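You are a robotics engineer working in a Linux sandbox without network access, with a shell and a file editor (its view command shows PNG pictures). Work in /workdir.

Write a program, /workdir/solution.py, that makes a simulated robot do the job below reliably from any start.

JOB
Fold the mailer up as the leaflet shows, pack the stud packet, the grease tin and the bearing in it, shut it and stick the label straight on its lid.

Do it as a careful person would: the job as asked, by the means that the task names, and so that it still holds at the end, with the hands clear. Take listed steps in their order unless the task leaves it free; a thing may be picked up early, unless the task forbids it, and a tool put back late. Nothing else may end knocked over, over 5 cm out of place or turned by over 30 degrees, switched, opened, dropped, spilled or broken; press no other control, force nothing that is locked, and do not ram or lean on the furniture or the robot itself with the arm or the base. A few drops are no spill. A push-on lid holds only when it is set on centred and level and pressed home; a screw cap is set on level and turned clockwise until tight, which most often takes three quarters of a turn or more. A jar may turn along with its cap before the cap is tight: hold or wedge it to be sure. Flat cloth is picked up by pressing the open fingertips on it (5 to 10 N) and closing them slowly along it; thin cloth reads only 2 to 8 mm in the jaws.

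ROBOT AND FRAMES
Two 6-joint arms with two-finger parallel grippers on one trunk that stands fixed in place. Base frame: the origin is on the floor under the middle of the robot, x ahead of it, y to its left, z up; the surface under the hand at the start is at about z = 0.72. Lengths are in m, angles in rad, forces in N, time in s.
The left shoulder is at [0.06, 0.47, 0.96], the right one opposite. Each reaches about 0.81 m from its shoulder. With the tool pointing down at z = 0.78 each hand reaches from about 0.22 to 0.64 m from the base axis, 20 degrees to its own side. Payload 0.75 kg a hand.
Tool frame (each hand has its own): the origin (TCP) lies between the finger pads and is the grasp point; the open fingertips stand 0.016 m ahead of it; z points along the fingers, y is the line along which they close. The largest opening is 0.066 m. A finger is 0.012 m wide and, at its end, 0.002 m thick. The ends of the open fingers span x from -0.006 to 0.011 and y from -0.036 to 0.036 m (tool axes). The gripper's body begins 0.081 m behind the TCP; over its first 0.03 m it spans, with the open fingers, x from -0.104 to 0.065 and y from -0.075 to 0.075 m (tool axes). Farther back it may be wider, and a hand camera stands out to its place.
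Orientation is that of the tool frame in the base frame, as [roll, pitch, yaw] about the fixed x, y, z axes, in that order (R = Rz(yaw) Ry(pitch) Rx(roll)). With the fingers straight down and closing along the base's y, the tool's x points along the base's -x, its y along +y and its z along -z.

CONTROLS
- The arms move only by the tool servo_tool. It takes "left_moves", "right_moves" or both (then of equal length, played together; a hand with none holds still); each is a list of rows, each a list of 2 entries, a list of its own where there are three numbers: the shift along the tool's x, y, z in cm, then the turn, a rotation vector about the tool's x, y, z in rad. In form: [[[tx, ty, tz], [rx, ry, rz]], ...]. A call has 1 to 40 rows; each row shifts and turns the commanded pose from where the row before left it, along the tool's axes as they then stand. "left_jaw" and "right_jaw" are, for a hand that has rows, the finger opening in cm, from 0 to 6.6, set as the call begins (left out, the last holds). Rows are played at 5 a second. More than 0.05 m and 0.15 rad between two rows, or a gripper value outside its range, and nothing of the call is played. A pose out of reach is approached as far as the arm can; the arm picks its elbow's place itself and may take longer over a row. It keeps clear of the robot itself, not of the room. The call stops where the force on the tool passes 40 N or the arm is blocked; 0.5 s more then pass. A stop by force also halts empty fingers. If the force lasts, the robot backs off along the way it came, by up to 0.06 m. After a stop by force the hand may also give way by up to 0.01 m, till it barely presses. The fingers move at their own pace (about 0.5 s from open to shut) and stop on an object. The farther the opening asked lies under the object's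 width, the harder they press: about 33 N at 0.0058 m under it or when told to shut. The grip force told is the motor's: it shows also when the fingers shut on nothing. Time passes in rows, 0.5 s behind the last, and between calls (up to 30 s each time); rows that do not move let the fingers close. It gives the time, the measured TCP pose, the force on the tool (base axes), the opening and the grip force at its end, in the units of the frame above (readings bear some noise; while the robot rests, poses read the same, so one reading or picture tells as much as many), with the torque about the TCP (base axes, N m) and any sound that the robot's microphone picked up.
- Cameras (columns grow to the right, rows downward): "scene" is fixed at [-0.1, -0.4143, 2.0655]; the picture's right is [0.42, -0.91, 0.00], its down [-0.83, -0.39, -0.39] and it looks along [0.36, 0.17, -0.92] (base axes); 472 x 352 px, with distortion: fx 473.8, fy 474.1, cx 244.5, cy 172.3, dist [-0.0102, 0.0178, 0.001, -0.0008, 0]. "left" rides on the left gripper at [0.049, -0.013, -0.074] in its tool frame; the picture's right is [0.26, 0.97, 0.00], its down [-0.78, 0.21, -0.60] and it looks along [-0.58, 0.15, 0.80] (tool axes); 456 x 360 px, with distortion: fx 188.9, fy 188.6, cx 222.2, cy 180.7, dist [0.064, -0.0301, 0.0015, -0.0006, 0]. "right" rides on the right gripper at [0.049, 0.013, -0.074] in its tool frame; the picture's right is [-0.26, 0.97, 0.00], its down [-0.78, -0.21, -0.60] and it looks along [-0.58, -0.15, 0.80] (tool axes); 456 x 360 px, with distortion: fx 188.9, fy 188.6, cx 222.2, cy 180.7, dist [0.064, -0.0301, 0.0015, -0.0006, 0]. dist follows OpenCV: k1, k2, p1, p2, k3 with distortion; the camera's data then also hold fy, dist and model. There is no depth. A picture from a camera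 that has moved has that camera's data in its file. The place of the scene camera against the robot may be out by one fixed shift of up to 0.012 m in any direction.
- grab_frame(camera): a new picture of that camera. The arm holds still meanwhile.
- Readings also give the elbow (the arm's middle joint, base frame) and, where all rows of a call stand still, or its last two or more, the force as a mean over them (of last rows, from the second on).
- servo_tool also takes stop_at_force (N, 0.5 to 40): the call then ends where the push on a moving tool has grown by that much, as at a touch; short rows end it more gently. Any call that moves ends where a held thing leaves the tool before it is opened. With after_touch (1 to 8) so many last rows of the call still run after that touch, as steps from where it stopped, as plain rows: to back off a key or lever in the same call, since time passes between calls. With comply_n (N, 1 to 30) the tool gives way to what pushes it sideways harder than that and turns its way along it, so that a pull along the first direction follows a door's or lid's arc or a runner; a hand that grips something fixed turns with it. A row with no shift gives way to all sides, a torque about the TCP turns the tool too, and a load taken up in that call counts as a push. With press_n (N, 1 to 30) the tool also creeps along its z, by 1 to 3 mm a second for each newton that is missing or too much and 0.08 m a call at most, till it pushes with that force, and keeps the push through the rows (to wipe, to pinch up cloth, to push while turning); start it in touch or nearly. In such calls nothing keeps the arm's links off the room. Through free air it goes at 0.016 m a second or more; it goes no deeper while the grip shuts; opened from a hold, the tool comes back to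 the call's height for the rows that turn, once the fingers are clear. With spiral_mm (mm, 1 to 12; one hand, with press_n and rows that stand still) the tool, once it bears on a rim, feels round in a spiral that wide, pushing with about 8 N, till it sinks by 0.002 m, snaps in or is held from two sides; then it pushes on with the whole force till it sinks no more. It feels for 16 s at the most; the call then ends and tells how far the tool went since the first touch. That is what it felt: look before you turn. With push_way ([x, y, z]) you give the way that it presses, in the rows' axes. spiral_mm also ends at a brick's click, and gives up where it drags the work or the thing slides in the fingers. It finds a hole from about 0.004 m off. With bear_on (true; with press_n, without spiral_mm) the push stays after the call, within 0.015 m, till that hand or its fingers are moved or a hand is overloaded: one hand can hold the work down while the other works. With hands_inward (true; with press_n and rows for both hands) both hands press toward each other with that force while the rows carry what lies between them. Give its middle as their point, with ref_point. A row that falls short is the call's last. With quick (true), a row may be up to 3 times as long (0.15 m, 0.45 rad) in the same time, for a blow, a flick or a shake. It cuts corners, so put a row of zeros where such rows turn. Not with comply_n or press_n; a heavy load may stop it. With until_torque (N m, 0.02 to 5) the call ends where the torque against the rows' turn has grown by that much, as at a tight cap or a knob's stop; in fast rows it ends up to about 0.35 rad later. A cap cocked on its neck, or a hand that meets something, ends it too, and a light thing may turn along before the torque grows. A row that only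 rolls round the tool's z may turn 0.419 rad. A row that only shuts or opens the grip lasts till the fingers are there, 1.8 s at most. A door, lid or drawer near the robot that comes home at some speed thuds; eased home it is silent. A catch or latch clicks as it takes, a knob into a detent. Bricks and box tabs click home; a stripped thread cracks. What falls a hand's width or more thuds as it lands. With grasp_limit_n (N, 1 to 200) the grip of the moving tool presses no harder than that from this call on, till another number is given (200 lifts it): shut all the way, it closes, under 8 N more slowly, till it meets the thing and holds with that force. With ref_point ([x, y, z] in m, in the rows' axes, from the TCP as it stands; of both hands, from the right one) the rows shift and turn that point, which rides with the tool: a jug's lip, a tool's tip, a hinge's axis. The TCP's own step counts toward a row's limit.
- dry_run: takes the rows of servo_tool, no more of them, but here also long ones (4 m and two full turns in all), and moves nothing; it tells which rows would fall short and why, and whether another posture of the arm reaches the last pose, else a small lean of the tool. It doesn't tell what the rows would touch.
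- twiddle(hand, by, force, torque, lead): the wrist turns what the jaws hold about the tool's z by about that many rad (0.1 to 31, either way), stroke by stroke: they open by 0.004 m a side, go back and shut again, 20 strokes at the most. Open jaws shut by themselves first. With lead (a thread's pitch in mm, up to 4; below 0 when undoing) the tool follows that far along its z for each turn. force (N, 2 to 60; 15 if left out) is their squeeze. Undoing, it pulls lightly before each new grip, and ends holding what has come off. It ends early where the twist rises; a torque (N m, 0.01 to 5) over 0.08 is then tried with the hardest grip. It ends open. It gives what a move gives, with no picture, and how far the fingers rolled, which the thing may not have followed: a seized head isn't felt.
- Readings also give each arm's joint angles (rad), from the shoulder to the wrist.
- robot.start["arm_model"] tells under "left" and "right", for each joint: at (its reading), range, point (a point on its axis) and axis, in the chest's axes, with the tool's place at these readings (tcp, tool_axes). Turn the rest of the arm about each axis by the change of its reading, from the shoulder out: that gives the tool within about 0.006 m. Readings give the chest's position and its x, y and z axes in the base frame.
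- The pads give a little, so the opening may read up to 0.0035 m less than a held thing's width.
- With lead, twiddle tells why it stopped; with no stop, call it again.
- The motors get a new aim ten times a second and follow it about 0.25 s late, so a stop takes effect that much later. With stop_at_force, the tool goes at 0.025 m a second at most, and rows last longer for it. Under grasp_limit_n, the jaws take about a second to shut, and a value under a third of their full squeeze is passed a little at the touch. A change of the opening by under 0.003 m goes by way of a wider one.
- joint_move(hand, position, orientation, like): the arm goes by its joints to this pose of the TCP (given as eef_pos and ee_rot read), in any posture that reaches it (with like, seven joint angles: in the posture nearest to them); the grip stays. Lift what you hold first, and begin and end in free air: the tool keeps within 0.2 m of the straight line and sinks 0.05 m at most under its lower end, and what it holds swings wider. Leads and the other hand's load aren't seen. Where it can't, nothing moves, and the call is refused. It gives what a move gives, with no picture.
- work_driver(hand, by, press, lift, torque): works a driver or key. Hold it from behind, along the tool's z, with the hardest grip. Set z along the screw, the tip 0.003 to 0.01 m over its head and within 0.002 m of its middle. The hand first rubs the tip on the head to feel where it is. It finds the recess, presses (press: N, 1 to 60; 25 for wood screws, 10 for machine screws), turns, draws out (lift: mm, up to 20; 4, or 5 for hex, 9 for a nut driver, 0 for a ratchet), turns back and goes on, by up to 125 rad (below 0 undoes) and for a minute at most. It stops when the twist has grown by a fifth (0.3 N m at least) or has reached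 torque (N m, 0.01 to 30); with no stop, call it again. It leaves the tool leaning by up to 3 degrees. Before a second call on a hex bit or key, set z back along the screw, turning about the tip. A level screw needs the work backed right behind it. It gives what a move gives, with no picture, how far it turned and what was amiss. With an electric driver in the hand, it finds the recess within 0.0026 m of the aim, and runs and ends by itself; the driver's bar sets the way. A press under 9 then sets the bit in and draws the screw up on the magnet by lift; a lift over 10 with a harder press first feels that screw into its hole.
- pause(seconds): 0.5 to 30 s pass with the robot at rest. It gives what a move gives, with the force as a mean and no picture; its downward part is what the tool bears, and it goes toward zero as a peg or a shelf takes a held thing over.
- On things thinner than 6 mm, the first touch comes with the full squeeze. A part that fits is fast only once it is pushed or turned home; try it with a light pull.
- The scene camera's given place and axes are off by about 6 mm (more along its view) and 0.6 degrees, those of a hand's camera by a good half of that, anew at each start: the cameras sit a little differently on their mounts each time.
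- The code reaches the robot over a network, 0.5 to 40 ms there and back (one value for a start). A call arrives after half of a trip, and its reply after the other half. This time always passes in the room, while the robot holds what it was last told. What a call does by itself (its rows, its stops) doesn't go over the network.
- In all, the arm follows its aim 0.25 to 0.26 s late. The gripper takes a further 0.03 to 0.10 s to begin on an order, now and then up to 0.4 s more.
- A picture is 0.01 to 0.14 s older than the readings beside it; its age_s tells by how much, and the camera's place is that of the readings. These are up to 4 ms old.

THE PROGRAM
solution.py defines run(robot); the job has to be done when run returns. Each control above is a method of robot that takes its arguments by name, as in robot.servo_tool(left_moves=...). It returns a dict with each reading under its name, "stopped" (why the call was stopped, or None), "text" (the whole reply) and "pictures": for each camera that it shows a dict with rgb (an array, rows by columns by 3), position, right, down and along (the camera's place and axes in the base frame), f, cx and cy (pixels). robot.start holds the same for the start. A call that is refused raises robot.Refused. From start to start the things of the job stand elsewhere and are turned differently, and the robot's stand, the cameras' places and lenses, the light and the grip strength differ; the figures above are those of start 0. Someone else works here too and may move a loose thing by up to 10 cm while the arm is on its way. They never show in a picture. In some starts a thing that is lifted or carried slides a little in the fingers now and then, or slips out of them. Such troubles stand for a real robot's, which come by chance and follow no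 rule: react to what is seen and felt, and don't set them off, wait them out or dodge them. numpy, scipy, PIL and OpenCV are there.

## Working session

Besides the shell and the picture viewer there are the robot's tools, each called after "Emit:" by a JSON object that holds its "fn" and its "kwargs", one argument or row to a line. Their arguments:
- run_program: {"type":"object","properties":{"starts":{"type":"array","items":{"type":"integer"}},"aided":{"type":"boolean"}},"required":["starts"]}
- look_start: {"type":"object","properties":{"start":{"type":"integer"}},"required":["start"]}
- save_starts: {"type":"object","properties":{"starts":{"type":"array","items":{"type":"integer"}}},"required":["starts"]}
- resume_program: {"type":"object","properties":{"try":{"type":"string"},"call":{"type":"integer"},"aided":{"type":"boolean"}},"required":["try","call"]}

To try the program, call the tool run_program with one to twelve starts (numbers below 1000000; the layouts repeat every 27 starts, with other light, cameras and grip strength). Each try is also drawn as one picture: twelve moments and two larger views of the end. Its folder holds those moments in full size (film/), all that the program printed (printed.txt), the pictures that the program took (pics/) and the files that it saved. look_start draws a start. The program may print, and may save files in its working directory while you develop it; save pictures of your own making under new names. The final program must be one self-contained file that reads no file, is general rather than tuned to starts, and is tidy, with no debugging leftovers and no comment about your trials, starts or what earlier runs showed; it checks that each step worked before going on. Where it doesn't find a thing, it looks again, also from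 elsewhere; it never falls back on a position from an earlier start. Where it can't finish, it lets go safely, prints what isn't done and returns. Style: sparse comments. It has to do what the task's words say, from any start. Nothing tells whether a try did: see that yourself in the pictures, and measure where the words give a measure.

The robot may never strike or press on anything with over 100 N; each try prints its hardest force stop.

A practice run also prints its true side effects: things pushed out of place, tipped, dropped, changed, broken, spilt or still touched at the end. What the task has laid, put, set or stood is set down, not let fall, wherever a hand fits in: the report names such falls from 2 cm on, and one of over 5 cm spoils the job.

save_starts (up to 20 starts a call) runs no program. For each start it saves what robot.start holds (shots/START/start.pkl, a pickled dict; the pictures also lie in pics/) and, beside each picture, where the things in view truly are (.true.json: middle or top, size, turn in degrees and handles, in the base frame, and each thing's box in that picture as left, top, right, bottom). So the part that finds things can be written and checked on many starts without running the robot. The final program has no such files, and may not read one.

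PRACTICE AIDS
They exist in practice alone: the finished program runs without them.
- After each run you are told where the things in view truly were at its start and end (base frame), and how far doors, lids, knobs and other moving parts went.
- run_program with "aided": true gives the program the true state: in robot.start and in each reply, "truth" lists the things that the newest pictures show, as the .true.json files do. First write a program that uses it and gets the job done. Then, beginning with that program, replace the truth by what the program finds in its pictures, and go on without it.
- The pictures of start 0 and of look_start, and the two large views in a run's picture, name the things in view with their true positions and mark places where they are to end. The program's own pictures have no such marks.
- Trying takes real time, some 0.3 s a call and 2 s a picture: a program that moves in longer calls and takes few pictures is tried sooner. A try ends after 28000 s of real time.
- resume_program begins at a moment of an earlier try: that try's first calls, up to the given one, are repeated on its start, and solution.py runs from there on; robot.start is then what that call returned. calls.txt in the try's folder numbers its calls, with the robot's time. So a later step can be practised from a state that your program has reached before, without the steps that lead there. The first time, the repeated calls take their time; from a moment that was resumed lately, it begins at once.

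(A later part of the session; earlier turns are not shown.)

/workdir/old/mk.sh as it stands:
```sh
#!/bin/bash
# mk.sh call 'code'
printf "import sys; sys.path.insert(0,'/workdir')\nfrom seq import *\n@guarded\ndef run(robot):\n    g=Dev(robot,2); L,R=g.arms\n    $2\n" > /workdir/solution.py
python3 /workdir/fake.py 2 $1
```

```bash
cd /workdir && cat src/e_pack.py && cat full.sh build.sh mk.sh
```

```text
from d_fold import *

WIDTHS = {"stud packet": 36, "grease tin": 45, "bearing": 42}
THING_VIEWS = [(270, 70, 205), (430, 70, 205), (430, 250, 205), (270, 250, 205), (480, 380, 190), (350, 160, 190), (250, 350, 190),
               (430, -100, 205), (270, -100, 205), (235, 160, 190), (235, 10, 190), (480, 160, 170), (350, 300, 170)]
PARKING = [(582, y) for y in range(192, 401, 8)]
RELAYS = {"left": [(x, y) for x in (470, 400) for y in (270, 200)], "right": [(x, y) for x in (330, 400) for y in (10, 80)]}
# Where each thing is set down in the mailer, in the left hand's axes, and the v at which it passes the rim.
BERTHS = {"stud packet": (30, -2, -11), "grease tin": (-23, -2, -20), "bearing": (-20, -23, -20)}
UPRIGHT = (0, 8, 270)


def bounds(x, y):
    """Points on the wall and on the part of the table that is someone else's; both lie beyond a thing at x, y."""
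    wall, line = max(WALL_X, x + 28), max(350, y + 50 if x < 520 else 0)
    blocks = ([wall], range(-300, 481, 15), 260), (range(500, 650, 15), [480], 260), (range(200, 490, 12), np.arange(line, 440, 12), 60)
    return np.vstack([grid(xs, ys, z).reshape(-1, 3) for xs, ys, top in blocks for z in range(15, top, 20)])


def footprint(name):
    if name == "stud packet":
        return grid(np.linspace(-35, 35, 11), np.linspace(-18, 18, 6), 14).reshape(-1, 3)
    return np.array([(*(radius * heading(angle)), 14) for radius in (8, 15, 22) for angle in range(0, 360, 15)])


class Packer(Folder):
    def neighbours(self, name):
        return np.vstack([carry(flat(*self.things[other]), footprint(other)) for other in WIDTHS if other != name])

    def obstacles(self, name):
        card = np.vstack([carry(a, panel.points) for a, panel in zip(self.mailer.frames(), PANELS.values())])
        return np.vstack([STAND, bounds(*self.things[name][:2]), card[card[:, 2] > 10], self.neighbours(name)])

    def stances(self, arm, point, leans, obstacles, z=5, opening=66):
        """Poses of the hand round a point on the table, each with the cost of its being cramped and its lean."""
        away = bearing(point - arm.points[1, :2])
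        for spin in away + np.arange(-140, 141, 10):
            for lean in leans:
                pose = full((*point, z, *(lean * heading(spin)), spin))
                if arm.overreach(pose) < 0:
                    room = min(clearance(backed(pose, by), obstacles, opening) for by in (0, 40))
                    if room > 0:
                        yield 4 * max(12 - room, 0), lean, pose

    def feasible(self, arm, path, obstacles, opening=66):
        try:
            rows = self.plan({arm: poses(path)}, 30)[arm][2:]
        except Failed:
            return False
        return all(q[4] > 0.19 and q[1] < arm.limits[1, 1] - 0.035 and clearance(pose, obstacles, opening) > 0 for pose, q in rows)

    def choose_grasp(self, name, leans, arms):
        x, y, yaw = self.things[name]
        obstacles, options = self.obstacles(name), []
        for arm in arms:
            for cost, lean, pose in self.stances(arm, (x, y), leans, obstacles):
                askew = abs(wrap(pose[5] - yaw, 180)) * (name == "stud packet")
                if askew < 28:
                    options.append((cost + askew + abs(lean - leans[0]) + ((pose[5] - arm.aim[5]) / 35) ** 2 + 80 * (arm is self.right), arm, lean, pose))
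        for _, arm, lean, pose in sorted(options, key=lambda option: option[0]):
            if self.feasible(arm, self.route(arm, backed(pose, 90)) + [pose], obstacles):
                return arm, lean, pose
        return None

    def rake(self, name):
        """Draw a thing that can't be grasped toward the open table under the shut fingertips."""
        way = unit((400, 0.7 * self.things[name][1] - 30) - self.things[name][:2])
        point, obstacles = self.things[name][:2] + 8 * way, self.obstacles(name)
        options = [(cost + lean, arm, pose, easing) for arm in self.arms for easing in (0.3, 0.2, 0)
                   for cost, lean, pose in self.stances(arm, point, range(0, 60, 4), obstacles, 16, 0)]
        for _, arm, pose, easing in sorted(options, key=lambda option: option[0]):
            end = shifted(pose, *(65 * way), 0, *(-easing * pose[3:5]))
            if self.feasible(arm, self.route(arm, raised(end, 60)) + [raised(pose, 15), pose, end], obstacles, 0):
                self.travel(arm, raised(end, 60), 0)
                self.move({arm: [raised(pose, 15), pose, pushing(pose, 0, 0, -8), pushing(end, *(3 * way), -8), end, raised(end, 60)]}, 6)
                self.things[name] = self.things[name] + (*(65 * way), 0)
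                return
        raise Failed(f"the {name} can't be reached")

    def holding(self, arm, name):
        return -8 < arm.opening - WIDTHS[name] < 4

    def close_in(self, arm, name, grasp, wary):
        """Bring the open fingers down round a thing, looking on the way. Tells whether it has stayed in its place."""
        self.travel(arm, backed(grasp, 90))
        for distance in (24, 0, 0) if np.hypot(*grasp[3:5]) < 33 else (24, 0):
            before = self.things[name]
            lost = name not in self.glance(arm) and wary
            grasp = np.r_[self.things[name][:2], grasp[2:]]
            if lost or np.abs(wrap(self.things[name] - before)).max() > 9 or not self.feasible(arm, grasp, STAND):
                self.move({arm: backed(arm.aim, max(85 - arm.aim[2], 0))}, 15)
                if lost:
                    self.find_things(name)
                return False
            self.move({arm: backed(grasp, distance)}, 15)
        return True

    def pick(self, name, leans, arms):
        """Grasp a thing. Tells the hand and its lean."""
        for attempt in range(7):
            choice = self.choose_grasp(name, leans, arms)
            if not choice:
                self.rake(name)
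                continue
            arm, lean, grasp = choice
            if self.close_in(arm, name, grasp, wary=attempt < 4):
                self.grip(arm, 0)
                if not self.holding(arm, name):
                    raise Failed(f"the {name} isn't in the fingers")
                return arm, lean
        raise Failed(f"the {name} isn't where it was seen")

    def bear(self, arm, name, path):
        """Carry a thing along a path. On trouble go back the same way, down to where it was taken up if it is still held."""
        path = [arm.aim] + path
        try:
            self.move({arm: path[1:]}, 17)
            if not self.holding(arm, name):
                raise Failed(f"the {name} has slipped out")
        except Failed:
            reached = np.argmin([np.linalg.norm((pose - arm.aim)[:3]) for pose in path])
            self.move({arm: path[not self.holding(arm, name):max(reached, 2)][::-1]}, 17)
            raise

    def find_things(self, *names):
        self.survey(names, THING_VIEWS, (-300, 450))

    def glance(self, arm):
        shot, = self.shoot(arm)
        return [name for name in WIDTHS if self.notice_again(shot, name)]

    def strays(self):
        """The things that lie in the way, those nearest to the parking spots first."""
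        names = [name for name in WIDTHS if self.things[name][0] < 570 or self.things[name][1] < max(self.least_y() + 155, 185)]
        return sorted(names, key=lambda name: np.linalg.norm(PARKING - self.things[name][:2], axis=1).min())

    def park(self, name):
        arm, lean = self.pick(name, (0, -15, -30, 12, 22, 30, 38, 45), self.arms)
        obstacles, start, options = self.obstacles(name), raised(arm.aim, 25), []
        for spot in PARKING + RELAYS[arm.name]:
            for cost, _, pose in self.stances(arm, spot, [lean], obstacles):
                cost += abs(pose[5] - start[5]) / 15 + max(lean - abs(pose[5] + 20) / 2, 0) - spot[1] * (spot in PARKING)
                if cdist(carry(flat(*pose[[0, 1, 5]]), footprint(name)), self.neighbours(name)).min() > 9:
                    options.append((cost + abs(wrap(pose[5] - 30, 180)) / 3 * (name == "stud packet"), pose))
        for _, pose in sorted(options, key=lambda option: option[0]):
            gate = np.minimum(pose[:2], (520, 270))
            path = [start, np.r_[gate, raised(pose, 25)[2:]], raised(pose, 25), raised(pose, 1)]
            away = [backed(pose, 90), (gate[0], pose[1], 125, 0, 0, pose[5])]
            if self.feasible(arm, path + away, obstacles):
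                self.bear(arm, name, path)
                self.grip(arm, 66)
                self.things[name] = pose[[0, 1, 5]]
                self.move({arm: away})
                if name not in self.glance(arm):
                    self.find_things(name)
                return
        raise Failed(f"there is no room to put the {name} aside")

    def clear_table(self):
        self.find_things(*WIDTHS)
        for _ in range(12):
            if not self.strays():
                return
            try:
                self.park(self.strays()[0])
            except Failed:
                self.recover()
                self.find_things(*WIDTHS)
        raise Failed("there is no room to fold the mailer")

    def berth(self, name):
        """Where a thing lies in the mailer, in the left hand's axes, or None if it lies outside."""
        u, v = relative(self.mailer.place, self.things[name][:2])[:2]
        return (-u, v) if abs(u) < 80 and abs(v) < 50 else None

    def put_in(self, name):
        """Set a thing down in the mailer, clear of the others and of where the wings and the tuck will come down."""
        def way_in(u, v):
            return [(170, -42, 90, 0, 28, 270), (u, -42, 90, 0, 28, 270), (u, entry - 3, 88, 0, 30, 270), (u, entry, 52, 0, 28, 270),
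                    (u, min(v, entry + 4), 32, 0, 18, 270), (u, v, 10, *UPRIGHT)]

        left, (u, v, entry) = self.left, BERTHS[name]
        self.retire(self.right)
        if self.berth(name):
            self.go(left, way_in(*np.clip(self.berth(name), (-36, -24), (36, 6))), 16, WIDTHS[name] + 14)
            self.grip(left, 0)
            self.go(left, [(u, v, 14, *UPRIGHT), (u, v, 10, *UPRIGHT)], 8)
        else:
            self.pick(name, (-8, 0, -15, 8), [left])
            lifted = raised(left.aim, 25)
            clear = np.r_[max(lifted[0] - 30, 340), min(lifted[1], self.mailer.place[1] + 230), lifted[2:]]
            way = [(225, 60, 30, 0, 0, 250), (190, -30, 30, *UPRIGHT)] + way_in(u, v)
            self.bear(left, name, [lifted, clear] + [placed(self.mailer.place, mirrored(pose)) for pose in way])
            self.wait(0.5)
        if name == "bearing":
            v = -19
            self.go(left, (u, v, 12, *UPRIGHT))
        self.grip(left, WIDTHS[name] + 6)
        if name == "grease tin":
            self.go(left, [(u, v, 28, *UPRIGHT), (u, -32, 28, *UPRIGHT)], 10)
            self.go(left, [(u, -32, 10, *UPRIGHT), (u, 11, 10, 0, 16, 270), (u, -10, 12, *UPRIGHT)], 8, 24)
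        self.go(left, [(u, min(v, -5), 24, *UPRIGHT)] + way_in(u, v)[-2:0:-1], 15)

    def packed(self, name):
        left = self.left
        self.go(left, [(np.clip(-relative(self.mailer.place, left.aim)[0], 0, 200), -50, 110, 0, 25, 270), (0, -50, 110, 0, 25, 270)], jaw=66)
        shot, = self.shoot(left)
        self.go(left, (170, -50, 140, 0, 20, 270))
        self.look()
        score, place = spot(shot, name, (-66, 66), (-36, 36), flat(*self.mailer.place) @ frame(19 * Z))
        if score > 0.65:
            self.things[name] = placed(self.mailer.place, (*place[:2], 0, 0, 0, place[2]))[[0, 1, 5]]
        else:
            self.find_things(name)
        if not self.berth(name):
            return False
        u, v = self.berth(name)
        return {"stud packet": u > 20, "grease tin": u < -12 and v > 18, "bearing": v > -27}[name]

    def pack(self):
        for name in WIDTHS:
            self.attempt(f"the {name} isn't packed", lambda: self.put_in(name), lambda: self.packed(name), 6)
#!/bin/bash
/workdir/mk.sh "g.prepare(); g.fold(); g.pack(); g.shut(); g.label(); g.look(); g.say('DONE')"
#!/bin/bash
cd /workdir && python3 - <<'P'
import glob,re
parts=[re.sub(r'^from \w_\w+ import \*\n| *self.peek\(.*\n','',open(f).read()).strip('\n') for f in sorted(glob.glob('src/[a-z]_*.py'))]
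open('solution.py','w').write('\n\n\n'.join(parts)+'\n')
P
wc -l solution.py
#!/bin/bash
printf "import sys; sys.path.insert(0,'/workdir')\nfrom dev1 import *\n@guarded\ndef run(g):\n    $1\n" > /workdir/solution.py
```

```bash
cd /workdir && cat src/g_job.py && sed -n 400,520p src/d_fold.py
```

```text
from f_label import *


class Job(Packer, Labeller):
    def prepare(self):
        self.begin()
        self.find_label()
        self.clear_table()
        self.look()
        self.bring_to(STATION)
        self.calibrate(self.station, 0)

    def fold(self):
        self.raise_walls()
        self.fold_ears(self.right)
        self.fold_ears(self.left)
        self.lock_side(self.right, self.hold_ears)
        self.lock_side(self.left, self.hold_side)
        self.fold_flaps()


def run(robot):
    job = Job(robot)
    steps = {"making room": job.prepare, "folding": job.fold, "packing": job.pack, "shutting": job.shut, "labelling": job.label}
    try:
        for name in list(steps):
            steps[name]()
            del steps[name]
    except Failed as reason:
        print(f"Not done: {', '.join(steps)} ({reason}).")
        job.recover()
    with suppress(Failed):
        job.both(raised(WATCH, 50), jaw=66, place=job.station)
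        self.go(right, arc[1:])
        self.go(right, arc[11:6:-1])
        self.grip(right, 24)
        self.go(right, [shifted(arc[7], 120), (170, 30, 165, -62, 0, 180)], 15)
        self.go(left, wall, jaw=24)
        self.go(left, [shifted(wall, 35, 0, 40), shifted(wall, 130, 0, 70)])
        self.mailer.folds["tuck"] = 64

    def sweep_wing(self, arm):
        """Sweep a wing round with the front finger and pinch it against the lid."""
        def jaws(u, v, push_u=0, push_v=0):
            return np.r_[u, v + 33, 110, -62, 0, 180, push_u, push_v, 0]

        holder, floor = self.other(arm), (25, -8, 4, 0, 16, 270)
        way = [(170, -42, 110, 0, 25, 270), (25, -42, 90, 0, 25, 270), (25, -14, 45, 0, 20, 270), raised(floor, 9)]
        self.work({holder: way, arm: [shifted(jaws(165, 55), 0, 0, 20, 22), shifted(jaws(152, 92), 0, 0, 0, 22), jaws(108, 92)]}, 20, {holder: 0, arm: 66})
        self.go(holder, [floor, pushing(floor, 0, 0, -11), pushing(floor, 0, 0, -22)], 4)
        self.go(arm, [jaws(108, 62), jaws(107, 42, -1, -4), jaws(103, 27, -3, -4), jaws(94, 20, -5, -3), jaws(79, 20, -6), jaws(60, 28, -5, 2),
                      jaws(46, 33, -3, 2)], 8)
        self.go(arm, jaws(42, 23), jaw=0)
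        self.wait(1)
        self.go(arm, jaws(50, 3), 8, 66)
        self.go(arm, raised(jaws(180, 3), 10), 15)
        self.go(holder, way[::-1], 20)
        self.mailer.folds["wing", arm.side] = 92

    def fold_flaps(self):
        def folded(flap, angle):
            return self.look(flap, views=(FROM_LOW, FROM_FRONT)) and self.mailer.folds[flap] > angle

        self.bring_to(LID_STATION)
        self.attempt("the tuck flap isn't creased", self.crease_tuck, lambda: folded("tuck", 35))
        for arm in self.arms[::-1]:
            self.attempt("a wing isn't folded in", lambda: self.sweep_wing(arm), lambda: folded(("wing", arm.side), 82))

    def crease_lid(self):
        """Bend the lid forward by its ridge and let it spring back."""
        stages = (-4, 62, 0, 0), (0, 78, 6, 0), (15, 78, 7, 2), (30, 72, 5, 3), (41, 68, 3, 4), (28, 62, 0, 2), (8, 62, 0, 0)
        path = [roof(angle, tuck, 29, 16, *push) for angle, tuck, *push in stages]
        self.go(self.left, [shifted(path[0], 150, 24, 14), shifted(path[0], 0, 24, 14)], jaw=29)
        self.go(self.left, path[:5], 6)
        self.go(self.left, path[5:], 8)
        self.go(self.left, [shifted(path[-1], 0, 20, 18), shifted(path[-1], 150, 20, 18)])
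        self.mailer.folds["lid"] = 15

    def lower_lid(self):
        """Bring the lid down with one finger while the other steers the tuck in."""
        (left, right), folds = self.arms, self.mailer.folds
        start, tuck = min(folds["lid"] + folds["back"] - 92, 50), min(folds["tuck"], 75)
        pin, touch = (84, 0, 63.5, -45, 0, 90), roof(start, tuck, 66, 33)
        self.go(right, [shifted(pin, 90, 0, 50), shifted(pin, 12, 0, 10), shifted(pin, 1, 0, 4)], 20, 0)
        self.settle(right)
        self.go(right, [pin, pushing(pin, 0, 0, -12), pushing(pin, 0, 0, -24)], 4)
        self.go(left, [shifted(touch, 150, 14, 22), shifted(touch, 0, 14, 22)], jaw=66)
        self.go(left, [touch, roof(start + 2, 76, 66, 33, 2), roof(start + 5, 90, 66, 33, 4)], 4)
        self.peek()
        for angle in np.linspace(min(start + 10, 55), 68, 5):
            self.go(left, roof(angle, 113, 53, 33, 4, np.interp(angle, (25, 45), (0, 6))), 6, 54)
            self.settle(left, 4, 2)
            self.peek()
        for angle, force in ((70, 10), (80, 12), (90, 15), (90, 25)):
            self.go(left, palm(angle, force), 3, 66)
            self.peek()
            if left.pose()[2] > left.aim[2] + 8:
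                break
        else:
            self.wait(15)
        self.go(left, [palm(angle, 0), raised(palm(angle, 0), 20)], 3)
        self.work({left: [raised(palm(angle, 0), 30), shifted(palm(angle, 0), 130, 0, 80)], right: [shifted(pin, 2, 0, 8), shifted(pin, 90, 0, 50)]})
        folds.update({"lid": 91, "tuck": 88, ("wing", -1): 90, ("wing", 1): 90})

    def square_up(self):
        """Draw the shut mailer toward the robot between the hands and press its front and back upright."""
        def clamp(path):
            return {arm: [(u, -arm.side * v, z, -45, 0, 180, 0, arm.side * force, 0) for u, v, z, force in path] for arm in self.arms}

        way, squeeze = [(90, 60, 110, 0), (0, 76, 80, 0), (-14, 74, 48, 0)], [(-14, 63, 48, force) for force in (0, 3, 6, 9)]
        self.work(clamp(way), 20, dict.fromkeys(self.arms, 0))
        self.work(clamp(squeeze), 4)
        self.mailer.place[0] = 345
        self.work(clamp(squeeze[-1:]), 8)
        self.work(clamp(squeeze[1:]))
        self.wait(8)
        self.work(clamp(squeeze[::-1] + way[1::-1]), 10)

    def shut(self):
        def lid_beyond(angle):
            return self.look("lid", "tuck", views=[FROM_LOW]) and self.mailer.folds["lid"] + self.mailer.folds["back"] - 90 > angle

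        self.attempt("the lid isn't creased", self.crease_lid, lambda: lid_beyond(4))
        self.achieve("the lid doesn't stay shut", self.lower_lid, lambda: lid_beyond(85), 5)
        self.achieve("the lid has come open", self.square_up, lambda: lid_beyond(85), 1)
```

```bash
cd /workdir && ls; cat lg.sh pn.py inside.py; ls tries 2>/dev/null | tail -15; ls runs 2>/dev/null | tail -15
```

```text
__pycache__
blank0.py
build.sh
cal007.pkl
calx.pkl
dev0.py
dev1.py
dry.py
ed.py
exp1.py
fake.py
full.sh
inside.py
last.sh
lay.py
lg.sh
lib0.py
lk.py
ll.sh
mk.sh
mkcal.py
mont.py
near.py
off.py
old
outs.sh
pics
pn.py
pn.sh
runs
sd.sh
seq.py
shots
solution.py
src
start0
states
sum.sh
t1.py
t2.py
t_ear.py
t_glare.py
t_hunt.py
t_l.py
t_lab.py
t_lab2.py
t_q.py
t_stop.py
t_stop2.py
v
vis0.py
#!/bin/bash
# lg.sh RUN_START first last
awk -v a=$2 -v b=$3 '{ if (match($0,/^#[0-9]+/)) n=substr($0,2,RLENGTH-1)+0; if (n>=a && n<=b) print }' /workdir/runs/$1/log.txt | cut -c1-${W:-170}
import sys,glob,re
# picture files of the given calls
run=sys.argv[1]; L=[l for l in open(f'runs/{run}/calls.txt')]; G=[int(l.split()[0]) for l in L if 'grab_frame' in l]
P=sorted(glob.glob(f'runs/{run}/pics/*.png'),key=lambda p:int(re.findall(r'(\d+)_[a-z]+\.png',p)[0])); P=[p for p in P if '/000_' not in p]
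print(*[P[min(range(len(G)),key=lambda i:abs(G[i]-int(c)))] for c in sys.argv[2:]] if len(P)==len(G) else (len(P),len(G)))
"""inside.py RUN: last look into the open box and last look at the label of every try"""
import sys,glob,json,numpy as np
from PIL import Image,ImageDraw
dirs=sorted(glob.glob(f'runs/{sys.argv[1]}_*')); W,H=228,180; cols=6 if len(dirs)>10 else 5
out=Image.new('RGB',(W*cols,H*2*((len(dirs)-1)//cols+1)))
for i,d in enumerate(dirs):
    fs=sorted(glob.glob(d+'/pics/*_left.png')); M=[json.load(open(f[:-4]+'.json')) for f in fs]
    ins=[f for f,m in zip(fs,M) if m['along'][0]>.05 and abs(m['along'][1])<.3 and m['along'][2]<-.8 and .85<m['position'][2]<.95 and -.03<m['position'][1]<.13 or abs(m['along'][0])<.3 and m['along'][2]<-.93 and .88<m['position'][2]<.95 and -.03<m['position'][1]<.13 and .3<m['position'][0]<.38]
    for k,f in enumerate((ins[-1] if ins else fs[-1],fs[-1])):
        im=Image.open(f).convert('RGB').crop((76,40,380,280) if k==0 else (46,20,410,308)).resize((W,H)); ImageDraw.Draw(im).text((3,3),d.split('_')[1],fill='yellow'); out.paste(im,(W*(i%cols),H*(2*(i//cols)+k)))
out.save('v/inside.png')
089_start34
089_start43
089_start44
090_start29
090_start31
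090_start37
090_start38
090_start39
090_start40
090_start42
090_start43
090_start46
090_start47
090_start50
090_start52
```

```bash
cd /workdir && cat runs/090_start37/out.txt | cut -c1-220 | tail -40; cat dev1.py | head -90
```

```text
  parked#60 stud packet (576 398 208)
  parked#76 bearing (582 318 0)
  parked#92 grease tin (580 256 0)
look#96 t141 (0.97) (312 -94 -87) e(0 1 0)
look#104 t157 (0.98) (377 3 -90) e(0 0 0)
cal (379.8 2.6 -89.6) gauge (2.8 0.6)
look#152 t223 (0.96) (381 2 -89) e(0 0 0) fw 12?
look#165 t258 (0.92) (381 2 -90) e(0 0 0) fw 85?
look#174 t273 (0.92) (318 42 -90) e(0 0 0)
look#188 t298 (0.90) (319 41 -90) e(0 0 0) llw 13?
look#210 t383 (0.90) (317 38 -90) e(0 0 0) bw 72? llw 2
look#219 t397 (0.92) (378 10 -90) e(0 0 0)
look#238 t444 (0.96) (377 13 -89) e(0 1 0) bw 62? rfe 94 rbe 92/95
look#257 t491 (0.95) (376 9 -90) e(-1 -1 0) lfe 96 lbe 96/102
look#273 t518 (0.97) (372 11 -89) e(0 -1 0) riw 12
look#282 t529 (0.94) (373 12 -89) e(0 0 0) bw 81 rbe 96? lbe 106/100
look#286 t532 (0.93) (373 12 -89) e(1 0 0) fw 86 bw 86
look#295 t548 (0.88) (373 12 -89) e(1 0 0) row 29?
look#324 t594 (0.94) (372 22 -91) e(-1 -1 0) rbe 90/96 row 90/93 rwt 84 riw 93? lbe 96/101
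look#340 t621 (0.95) (369 17 -93) e(-1 -1 0) liw 12
look#346 t631 (0.92) (370 18 -92) e(1 -1 1) riw 96/88
look#356 t647 (0.87) (372 18 -93) e(2 0 0) riw 95/88 low 28?
look#385 t696 (0.94) (371 17 -93) e(-1 0 0) lbe 89/100 low 90 lwt 91/86 liw 89/93
look#394 t709 (0.94) (386 56 -90) e(-1 -1 0)
look#418 t761 (0.89) (388 54 -89) e(0 -1 0) tf 62
look#438 t802 (0.91) (386 56 -89) e(0 -1 0) rlw 94/97
look#458 t845 (0.92) (382 53 -90) e(-1 0 0) llw 95
look#483 t888 (0.82) (397 47 -89) e(0 0 0)
  packed stud packet True st(-33 -14 11 269) gr(-207 193 8 205) be(-270 195 8 164)
look#510 t936 (0.80) (401 45 -88) e(-1 -1 0)
  packed grease tin True st(-34 -15 11 -91) gr(27 28 11 172) be(-268 194 8 163)
look#536 t979 (0.82) (400 44 -89) e(0 -1 0)
  packed bearing True st(-33 -14 11 -90) gr(27 29 11 172) be(23 -21 11 130)
look#548 t1003 (0.96) (400 44 -89) e(-1 -1 0) bw 92? l 18? tf 64?
look#588 t1064 (0.98) (400 45 -89) e(0 0 0) l 82? tf 129?
look#630 t1124 (0.97) (400 45 -89) e(0 -1 0) l 82? tf 90?
look#672 t1185 (0.98) (399 42 -90) e(-1 -1 0) l 82? tf 88?
look#715 t1245 (0.97) (398 39 -91) e(-1 -1 0) l 82? tf 88?
look#757 t1304 (0.96) (397 37 -92) e(0 0 0) l 82? tf 91?
EXC Failed("the lid doesn't stay shut") [('run', 5), ('shut', 490), ('achieve', 183)]
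"""dev harness: logging, truth comparison and checkpoints around the real classes"""
import sys,pickle,re,os,glob,json,traceback,time,importlib,copy; sys.path.insert(0,'/workdir/src')
TOP=sorted(glob.glob('/workdir/src/[a-z]_*.py'))[-1].split('/')[-1][:-3]
globals().update(vars(importlib.import_module(TOP))|{'__name__':'dev1'})
import copy
np.set_printoptions(suppress=True,precision=1,linewidth=200)
def f(v,d=0): return '('+' '.join(f'{x:z.{d}f}' for x in v)+')'
NAMES={'front':'front wall','back':'back wall','lid':'lid','tuck':'tuck flap'}
for s_,w_ in ((1,'right'),(-1,'left')):
    for k_,n_ in (('front ear','front ear'),('back ear','back ear'),('wing','lid wing'),('outer','outer wall'),('top','wall top'),('inner','inner wall')): NAMES[k_,s_]=w_+' '+n_
short=lambda n:''.join(w[0] for w in n.split())
Base=globals().get('Job',Folder)
class Tap:
    def __init__(s,robot): s.r=robot; s.start=robot.start; s.Refused=robot.Refused; s.n=0; s.T={}; s.new={}; s.note(robot.start)
    def note(s,r): s.new={t['name']:t for t in r.get('truth',[])}; s.T.update(s.new); [t.update(n=s.n) for t in s.new.values()]
    def __getattr__(s,k):
        def call(**a):
            s.n+=1; r=getattr(s.r,k)(**a); s.note(r); return r
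        return call
class Dev(Base):
    G=np.zeros(2); cheat=False
    def __init__(s,robot):
        sys.stdout=open('out.txt','w',buffering=1); s.log=open('log.txt','w',buffering=1); s.shown={}; tap=Tap(robot)
        if robot.start['time']<.5: super().__init__(tap)
        s.robot=tap
    def save(s,name):
        d={k:v for k,v in vars(s).items() if k not in ('robot','log','reply','last')}
        for sh,*_ in s.sightings: sh.rgb=sh.card=None
        print('ck',s.robot.n,name,file=s.log)
        pickle.dump((d,s.robot.n,s.robot.T),open(f'ck_{s.robot.n:04d}_{name}.pkl','wb'))
    def load(s,run,call):
        d,s.robot.n,T=pickle.load(open(glob.glob(f'/workdir/runs/{run}*/ck_{call:04d}_*.pkl')[0],'rb')); vars(s).update(d); s.reply=s.robot.start; s.robot.T={**T,**s.robot.T}; s.shown={}
    def say(s,*a): print(*a); print(*a,file=s.log)
    def true(s,n):
        t=s.robot.T.get(n); return np.r_[np.array(t['centre'][:2])*1000+s.G,t['yaw']] if t else np.full(3,np.nan)
    def changes(s):
        o=[]
        if 'mailer' in s.robot.new:
            d=relative(s.mailer.place,np.r_[s.true('mailer')[:2],0,0,0,s.true('mailer')[2]])[[0,1,5]]; d[2]=wrap(d[2]); t=s.robot.T['mailer']['tilt']; o.append('M'+f(d)+(f't{t}' if t else ''))
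        for n,t in sorted(s.robot.new.items()):
            if 'now' in t and n.startswith('mailer') and abs(t['now']-s.shown.get(n,0))>1.5: s.shown[n]=t['now']; o.append(short(n[7:])+f"={t['now']:.0f}")
        for n in WIDTHS:
            if (t:=s.robot.new.get(n)) and np.abs(np.subtract(p:=(*np.array(t['centre'])*1000,t['yaw']/2,t['tilt']),s.shown.get(n,0))).max()>3: s.shown[n]=p; o.append(n[:2]+f((*p[:2],p[2]-720,t['yaw']))+(f"t{t['tilt']}" if t['tilt'] else ''))
        return ' '.join(o)
    def call(s,control,**k):
        r=super().call(control,**k); B=s.mailer.place
        print(f"#{s.robot.n}",*[f"{a.name[0].upper()}{f(relative(B,a.aim)[:3])} e{f((relative(B,a.pose())-relative(B,a.aim))[:3])} F{f(a.force@flat(*B)[:3,:3])}"+(f" o{a.opening:.0f}" if .5<a.opening<65 else '') for a in s.arms if a.name+'_moves' in k],s.changes(),r.get('heard') or '',file=s.log)
        if r['stopped'] or 'short' in r['text']: s.say(f'  !#{s.robot.n}',(r['stopped'] or r['text'][r['text'].find('short')-60:])[:150])
        return r
    def adjust(s,sg):
        r=super().adjust(sg); n=len(sg)*6; print('  adjust',len(sg),'rms',round(float(np.sqrt(np.mean(r[:n]**2))),2),'prior',round(float(np.sqrt(np.mean(r[n:]**2))),2),s.changes(),file=s.log); return r
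    def calibrate(s,*a):
        super().calibrate(*a); s.G=np.nan_to_num(s.G+(s.mailer.place-s.true('mailer'))[:2]); s.say('cal',f(s.mailer.place,1),'gauge',f(s.G,1))
    def shoot(s,*a):
        r=super().shoot(*a); s.last=getattr(s,'last',[])[-5:]+r; return r
    def dump(s,kind,n,*extra):
        S=[copy.copy(x) for x in s.last[-n:]]
        for x in S: x.given=x.camera(); x.arm=None; x.rgb=np.float16(x.rgb); x.card=np.int8(x.card)
        pickle.dump((S,s.robot.T,set(s.robot.new),s.G,*extra),open(f'{kind}_{s.robot.n:04d}.pkl','wb'))
    def look(s,*h,**k):
        before=copy.deepcopy(s.mailer); m=s.mailer; SH.clear(); n0=s.robot.n
        try: r=super().look(*h,**k)
        except Failed:
            if not s.cheat: raise
            r=s.last
        finally:
            s.dump('look',len(k.get('arms') or s.arms)*(1+len(k.get('views',()))),before,h); T={n:t['now'] if (t:=s.robot.T.get('mailer '+w)) and t['n']>n0+1 else np.nan for n,w in NAMES.items()}; old=getattr(s,'told',dict.fromkeys(T,0)); s.told={n:m.folds[n] if np.isnan(T[n]) else T[n] for n in T}
            s.say(f'look#{s.robot.n} t{s.reply["time"]:.0f}',f(SH,2),f(m.place),'e'+f(wrap(m.place-s.true('mailer'))),*[f'{short(NAMES[n])} {s.told[n]:.0f}'+'?'*int(np.isnan(T[n]))+(f'/{m.folds[n]:.0f}' if abs(T[n]-m.folds[n])>3 else '') for n in T if n in h or abs(T[n]-m.folds[n])>7 or abs(s.told[n]-old[n])>4])
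        if s.cheat:
            m.folds.update({n:a for n,a in T.items() if abs(a-m.folds[n])>4})
            if np.abs(wrap(m.place-s.true('mailer'))).max()>3: m.place=s.true('mailer')
        s.save('look'); return r
    def notice(s,shot,name,*a):
        r=super().notice(shot,name,*a)
        if r:
            e=wrap(s.things[name]-s.true(name))[:3 if name in YAWS else 2]; print('notice',name,f(s.things[name]),f(e),f(SC[-1:],2),file=s.log)
            if np.abs(e).max()>15: s.say('  notice',name,f(s.things[name]),'e',f(e))
        return r
    def peek(s): s.robot.grab_frame(camera='right')
    def glance(s,arm):
        r=super().glance(arm)
        if arm.aim[2]<50: s.dump('low',1,s.things,arm.aim)
        return r
    def close_in(s,arm,n,g,wary):
        r=super().close_in(arm,n,g,wary)
        if not r: s.say(f'  again#{s.robot.n}',n,f(s.things[n]))
        return r
    def rel(s,n):
        t=s.robot.T.get(n)
        return n[:2]+f(relative(s.true('mailer'),np.r_[s.true(n)[:2],t['centre'][2]*1000-720,0,0,t['yaw']])[[0,1,2,5]])+(f"t{t['tilt']}" if t['tilt'] else '') if t else ''
```

```bash
cd /workdir && ./lg.sh 090_start37 459 483; grep -h "packed" runs/090_*/out.txt runs/089_*/out.txt | grep "packed bearing"| cut -c1-120
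```

```text
#459 R(353 -50 200) e(0 0 2) F(0 1 3) M(0 1 0) 
#460 L(-340 181 94) e(3 2 1) F(1 1 2) M(0 1 0) 
#461 L(-340 181 94) e(3 2 1) F(0 1 2) M(0 1 0) 
notice stud packet (580 400 208) (-3 -1 0) (0.92)
#463 L(-346 193 29) e(1 2 1) F(-1 -7 2) M(0 1 0) 
#464 L(-346 193 29) e(1 2 1) F(-1 -6 0) M(0 1 0) 
notice stud packet (582 400 208) (-2 -1 0) (0.93)
#466 L(-348 198 5) e(1 2 0) F(0 -6 1) M(0 1 0) 
#467 L(-348 198 5) e(1 3 0) F(-1 -3 1) M(0 1 0) 
notice stud packet (582 400 208) (-2 -1 0) (0.94)
#469 L(-348 198 5) e(1 3 0) F(0 -4 1) M(0 1 0) 
#470 L(-348 198 5) e(-1 3 0) F(-2 -6 1) o36 M(0 1 0) 
#471 L(-30 -2 10) e(3 -42 78) F(-5 -3 1) o35 M(0 1 0) st(334 80 86 180)t24 
#472 L(-30 -2 10) e(12 8 17) F(-6 -6 19) o35 M(12 19 3) st(380 71 30 180)t36 
#473 M(12 19 3) st(380 71 30 -180)t36 
#474 L(-30 -2 10) e(6 5 1) F(1 0 1) o42 M(8 16 1) st(381 75 11 -180) 
#475 L(-30 -42 90) e(2 3 -3) F(4 2 -2) o42 M(6 15 1) st(379 80 11 180) 
#476 L(0 -50 110) e(0 0 0) F(-5 -1 0) M(6 15 1) 
#477 L(0 -50 110) e(1 0 -1) F(-4 -2 1) M(6 15 1) 
#479 L(-170 -50 140) e(4 2 -1) F(4 2 -1) M(6 15 1) 
#480 L(-190 0 150) e(3 1 -2) F(-2 -4 -1) R(190 0 150) e(2 1 -1) F(3 -3 1) M(6 15 1) 
#481 L(-190 0 150) e(3 1 -2) F(-1 -5 0) R(190 0 150) e(2 1 -1) F(3 -3 1) M(6 15 1) 
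look#483 t888 (0.82) (397 47 -89) e(0 0 0)
ck 483 look
  packed stud packet True st(-33 -14 11 269) gr(-207 193 8 205) be(-270 195 8 164)
  packed bearing True st(-30 1 11 90) gr(25 28 11 129) be(22 -21 11 200)
  packed bearing True st(-32 -4 11 269) gr(23 26 11 -60) be(22 -21 11 58)
  packed bearing True st(-33 -14 11 -90) gr(27 29 11 172) be(23 -21 11 130)
  packed bearing True st(-30 -1 11 88) gr(27 29 11 83) be(22 -17 11 124)
  packed bearing True st(-32 -2 11 88) gr(31 21 11 -20) be(18 -22 11 187)
  packed bearing True st(-32 -4 11 87) gr(30 28 11 178) be(19 -20 11 -73)
  packed bearing True st(-27 0 11 85) gr(30 28 11 -68) be(23 -19 11 129)
  packed bearing True st(-30 -1 11 90) gr(24 28 11 93) be(21 -21 11 266)
  packed bearing True st(-29 -1 11 86) gr(28 28 11 -42) be(22 -18 11 155)
  packed bearing True st(-30 -2 11 87) gr(29 29 11 -47) be(19 -21 11 -56)
  packed bearing True st(-31 -2 11 274) gr(30 28 11 224) be(21 -23 11 129)
  packed bearing True st(-27 -4 11 85) gr(26 28 11 -86) be(25 -17 11 93)
  packed bearing True st(-31 -2 11 -91) gr(28 29 11 205) be(21 -19 11 214)
  packed bearing True st(-31 -2 11 90) gr(28 23 11 134) be(21 -19 11 68)
  packed bearing True st(-31 -3 11 93) gr(26 22 11 123) be(21 -23 11 67)
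  packed bearing True st(-26 4 11 91) gr(31 28 11 -32) be(24 -18 11 -82)
  packed bearing True st(-31 -5 11 89) gr(26 28 11 26) be(22 -22 11 74)
```

```bash
cd /workdir && grep -h '!#' runs/090_start{38,39,52}/out.txt | cut -c1-200; n=$(grep -o '!#[0-9]*' runs/090_start38/out.txt | head -1 | cut -c3-); ./lg.sh 090_start38 $((n-12)) $((n+4)); grep -n "def call" -A32 src/a_core.py; grep -n "def move" -A32 src/a_core.py;  grep -n "def settle" -A16 src/*.py; grep -n "def attempt" -A36 src/*.py
```

```text
  !#589 stopped in row 1 (left hand): the held thing left the tool; the commanded pose is now the measured one
  !#587 stopped in row 1 (left hand): the held thing left the tool; the commanded pose is now the measured one
  !#587 stopped in row 1 (left hand): the held thing left the tool; the commanded pose is now the measured one
#577 L(8 11 120) e(1 -1 0) F(1 2 3) o55 M(0 0 0) l=31 tf=113 
#579 L(8 1 111) e(2 -3 -2) F(4 4 2) o55 M(0 0 0) l=39 tf=111 
#580 L(8 1 111) e(2 -4 -3) F(5 5 1) o54 M(0 0 0) 
#581 L(8 1 111) e(1 -4 -1) F(0 -2 0) o54 M(0 0 0) tf=110 
#583 L(8 -7 101) e(-2 -1 -2) F(3 4 2) o53 M(0 0 0) l=44 tf=116 
#585 L(8 -13 90) e(-3 2 -1) F(3 3 1) o53 M(0 0 0) l=52 tf=120 
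#587 L(8 -16 78) e(-3 4 0) F(0 1 6) o54 M(0 0 0) l=61 
#588 L(8 -16 78) e(-3 3 -3) F(0 1 5) o58 M(0 0 0) l=65 tf=117 
#589 L(8 -16 78) e(-3 2 -3) F(-1 0 2) o57 M(0 0 0) 
  !#589 stopped in row 1 (left hand): the held thing left the tool; the commanded pose is now the measured one
RECOVER#589 Failed('stopped in row 1 (left hand): the held thing left the tool; the commanded pose is now the measured one') ['lower_lid:458', 'settle:330']
#590 L(5 -14 75) e(1 0 2) F(-1 -2 -2) M(-1 1 0) l=60 tf=110 
#591 R(84 0 64) e(-2 2 4) F(-1 0 2) o14 M(-1 1 0) 
#592 L(-33 -23 106) e(3 3 9) F(4 4 -2) M(-18 3 0) l=35 tf=68 st(390 107 11 -4) gr(416 49 11 -10) be(371 55 11 32) 
#593 L(-33 -23 156) e(2 3 9) F(1 0 -3) M(-18 3 0) l=29 tf=61 
264:    def call(self, control, **arguments):
265-        try:
266-            self.reply = getattr(self.robot, control)(**arguments)
267-        except self.robot.Refused as reason:
268-            raise Failed(reason) from None
269-        self.clicks += "click" in str(self.reply.get("heard"))
270-        for arm in self.arms:
271-            arm.read(self.reply)
272-        return self.reply
273-
274-    def other(self, arm):
275-        return self.left if arm is self.right else self.right
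276-
277-    def plan(self, paths, pace):
278-        """Poses and joints row by row, in step for all the arms given."""
279-        plans = {arm: [(arm.aim, arm.aim_q)] for arm in paths}
280-        for leg in range(max(map(len, paths.values()))):
281-            ends = {arm: (plans[arm][-1][0], path[min(leg, len(path) - 1)]) for arm, path in paths.items()}
282-            count = max(max(np.linalg.norm((b - a)[:3]) / pace, np.linalg.norm((b - a)[3:6]) / 6.5, 1) for a, b in ends.values())
283-            for arm, (a, b) in ends.items():
284-                for pose in np.linspace(a, b, int(np.ceil(count)) + 1)[1:]:
285-                    q, miss = arm.joints_for(pose, plans[arm][-1][1])
286-                    if miss > 2 or q[4] < 0.15:
287-                        raise Failed(f"the {arm.name} hand can't reach {np.round(pose[:6])}")
288-                    plans[arm].append((pose, q))
289-        return {arm: rows[1:] for arm, rows in plans.items()}
290-
291-    def admits(self, arm, path):
292-        """Whether the robot would follow this path without meeting its own body."""
293-        twin = copy(arm)
294-        steps = [twin.step_to(*target) for target in self.plan({arm: poses(path)}, 60)[arm]]
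295-        rows = [[(step[:3, 3] / 10).tolist(), turn_of(step[:3, :3]).tolist()] for step in steps]
296-        return "short" not in self.robot.dry_run(**{arm.name + "_moves": rows})["text"]
298:    def move(self, paths, pace=30, jaws=None, **options):
299-        """Follow the paths at pace mm a row. Tells whether a stop that was asked for ended it."""
300-        jaws = jaws or {}
301-        plans = self.plan({arm: poses(paths.get(arm, arm.aim)) for arm in [*paths, *jaws]}, pace)
302-        options.update({arm.name + "_jaw": min(opening, 66) / 10 for arm, opening in jaws.items()})
303-        rows = {arm: [] for arm in plans}
304-        for targets in zip(*plans.values()):
305-            travel = max(np.abs(q - arm.aim_q).max() for arm, (_, q) in zip(plans, targets))
306-            steps = [arm.step_to(*target) for arm, target in zip(plans, targets)]
307-            steps = [(step[:3, 3] / 10, turn_of(step[:3, :3])) for step in steps]
308-            parts = 1 + int(max(max(np.linalg.norm(t) / 4.9, np.linalg.norm(r) / 0.148, travel / 0.17) for t, r in steps))
309-            for arm, (t, r) in zip(plans, steps):
310-                rows[arm] += [[(t @ turn(r * k / parts) / parts).tolist(), (r / parts).tolist()] for k in range(parts)]
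311-        for first in range(0, max(map(len, rows.values())), 40):
312-            reply = self.call("servo_tool", **options, **{arm.name + "_moves": rows[arm][first:first + 40] for arm in rows})
313-            if reply["stopped"] or "short" in reply["text"]:
314-                for arm in plans:
315-                    arm.restart()
316-                if reply["stopped"] and "stop_at_force" in options:
317-                    return True
318-                raise Failed(reply["stopped"] or "a hand fell short of its aim")
319-        return False
320-
321-    def settle(self, arm, within=0.8, tries=3):
322-        """Trim the command until the fingertips are at their aim."""
323-        for _ in range(tries):
324-            if arm.lag() < within:
325-                break
326-            miss = arm.aim_q - arm.q
327-            wrong = np.abs(miss) > (0.001, 0.001, 0.0015, 0.003, 0.003, 0.01)
328-            arm.trim += miss * (wrong & (miss * arm.way > 0))
329-            arm.way = np.where(wrong, np.sign(miss), arm.way)
330-            self.move({arm: arm.aim})
src/a_core.py:321:    def settle(self, arm, within=0.8, tries=3):
src/a_core.py-322-        """Trim the command until the fingertips are at their aim."""
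src/a_core.py-323-        for _ in range(tries):
src/a_core.py-324-            if arm.lag() < within:
src/a_core.py-325-                break
src/a_core.py-326-            miss = arm.aim_q - arm.q
src/a_core.py-327-            wrong = np.abs(miss) > (0.001, 0.001, 0.0015, 0.003, 0.003, 0.01)
src/a_core.py-328-            arm.trim += miss * (wrong & (miss * arm.way > 0))
src/a_core.py-329-            arm.way = np.where(wrong, np.sign(miss), arm.way)
src/a_core.py-330-            self.move({arm: arm.aim})
src/a_core.py-331-
src/a_core.py-332-    def anchor(self, arm, pose):
src/a_core.py-333-        """Go to a pose by an absolute order, so that the commanded pose is known."""
src/a_core.py-334-        q = self.plan({arm: [full(pose)]}, 60)[arm][-1][1]
src/a_core.py-335-        goal = arm.chain(q)[0]
src/a_core.py-336-        angles = [np.arctan2(goal[2, 1], goal[2, 2]), -np.arcsin(goal[2, 0]), np.arctan2(goal[1, 0], goal[0, 0])]
src/a_core.py-337-        self.call("joint_move", hand=arm.name, position=((goal[:3, 3] + (0, 0, TABLE)) / 1000).tolist(),
src/d_fold.py:100:    def attempt(self, what, step, done, tries=4):
src/d_fold.py-101-        """Achieve a step for which the mailer has to lie at its station."""
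src/d_fold.py-102-        def in_place():
src/d_fold.py-103-            if not self.at_station((16, 24, 7)):
src/d_fold.py-104-                self.bring_to(self.station)
src/d_fold.py-105-            step()
src/d_fold.py-106-
src/d_fold.py-107-        self.achieve(what, in_place, done, tries)
src/d_fold.py-108-
src/d_fold.py-109-    def pinch_up(self, arm, edge, outward, spin, tilt, length, squeeze, press):
src/d_fold.py-110-        """Bend a flat flap up: one finger stands behind its hinge, the other catches its edge, and the hand rolls.
src/d_fold.py-111-        Tells how much farther out the fingers should have stood."""
src/d_fold.py-112-        out, gap = np.r_[heading(outward), 0], 0.43 * (66 - length)
src/d_fold.py-113-        pivot = np.r_[edge, 3] + out * (gap - 66)
src/d_fold.py-114-        level = raised(swung(np.r_[pivot + 33 * out, 0, 0, spin], pivot, out, tilt), 5 * abs(heading(tilt)[1]))
src/d_fold.py-115-
src/d_fold.py-116-        def rolled(roll, rise, force=0, inward=0):
src/d_fold.py-117-            rise += max(0, -3 - 66 * heading(roll)[1])
src/d_fold.py-118-            pose = swung(level, pivot + out * gap / 2, np.cross(out, Z), roll)
src/d_fold.py-119-            return pushing(shifted(pose, *(rise * Z - inward * out)), *(-force * Z - inward * out / 2))
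src/d_fold.py-120-
src/d_fold.py-121-        def heights():
src/d_fold.py-122-            pose = relative(self.mailer.place, arm.pose())
src/d_fold.py-123-            return np.array([on_finger(pose, 66, way * out * (arm.side, 1, 1))[2] for way in (-1, 1)])
src/d_fold.py-124-
src/d_fold.py-125-        self.go(arm, [rolled(0, 60), rolled(0, 7)], jaw=66)
src/d_fold.py-126-        self.settle(arm, 1.2)
src/d_fold.py-127-        self.go(arm, [rolled(2, 0), rolled(2, 0, 10)], 3)
src/d_fold.py-128-        inner = heights()[0]
src/d_fold.py-129-        self.go(arm, [rolled(-7, 0, 10), rolled(-7, -1, 10, 3)], 3)
src/d_fold.py-130-        step = heights()[1] - inner
src/d_fold.py-131-        roll = np.degrees((step + 0.3) / 66)
src/d_fold.py-132-        for _ in range(3):
src/d_fold.py-133-            self.go(arm, rolled(roll, 0, press, 3), 3)
src/d_fold.py-134-            slack = np.diff(heights())[0] - step
src/d_fold.py-135-            if slack > 0:
src/d_fold.py-136-                break
```

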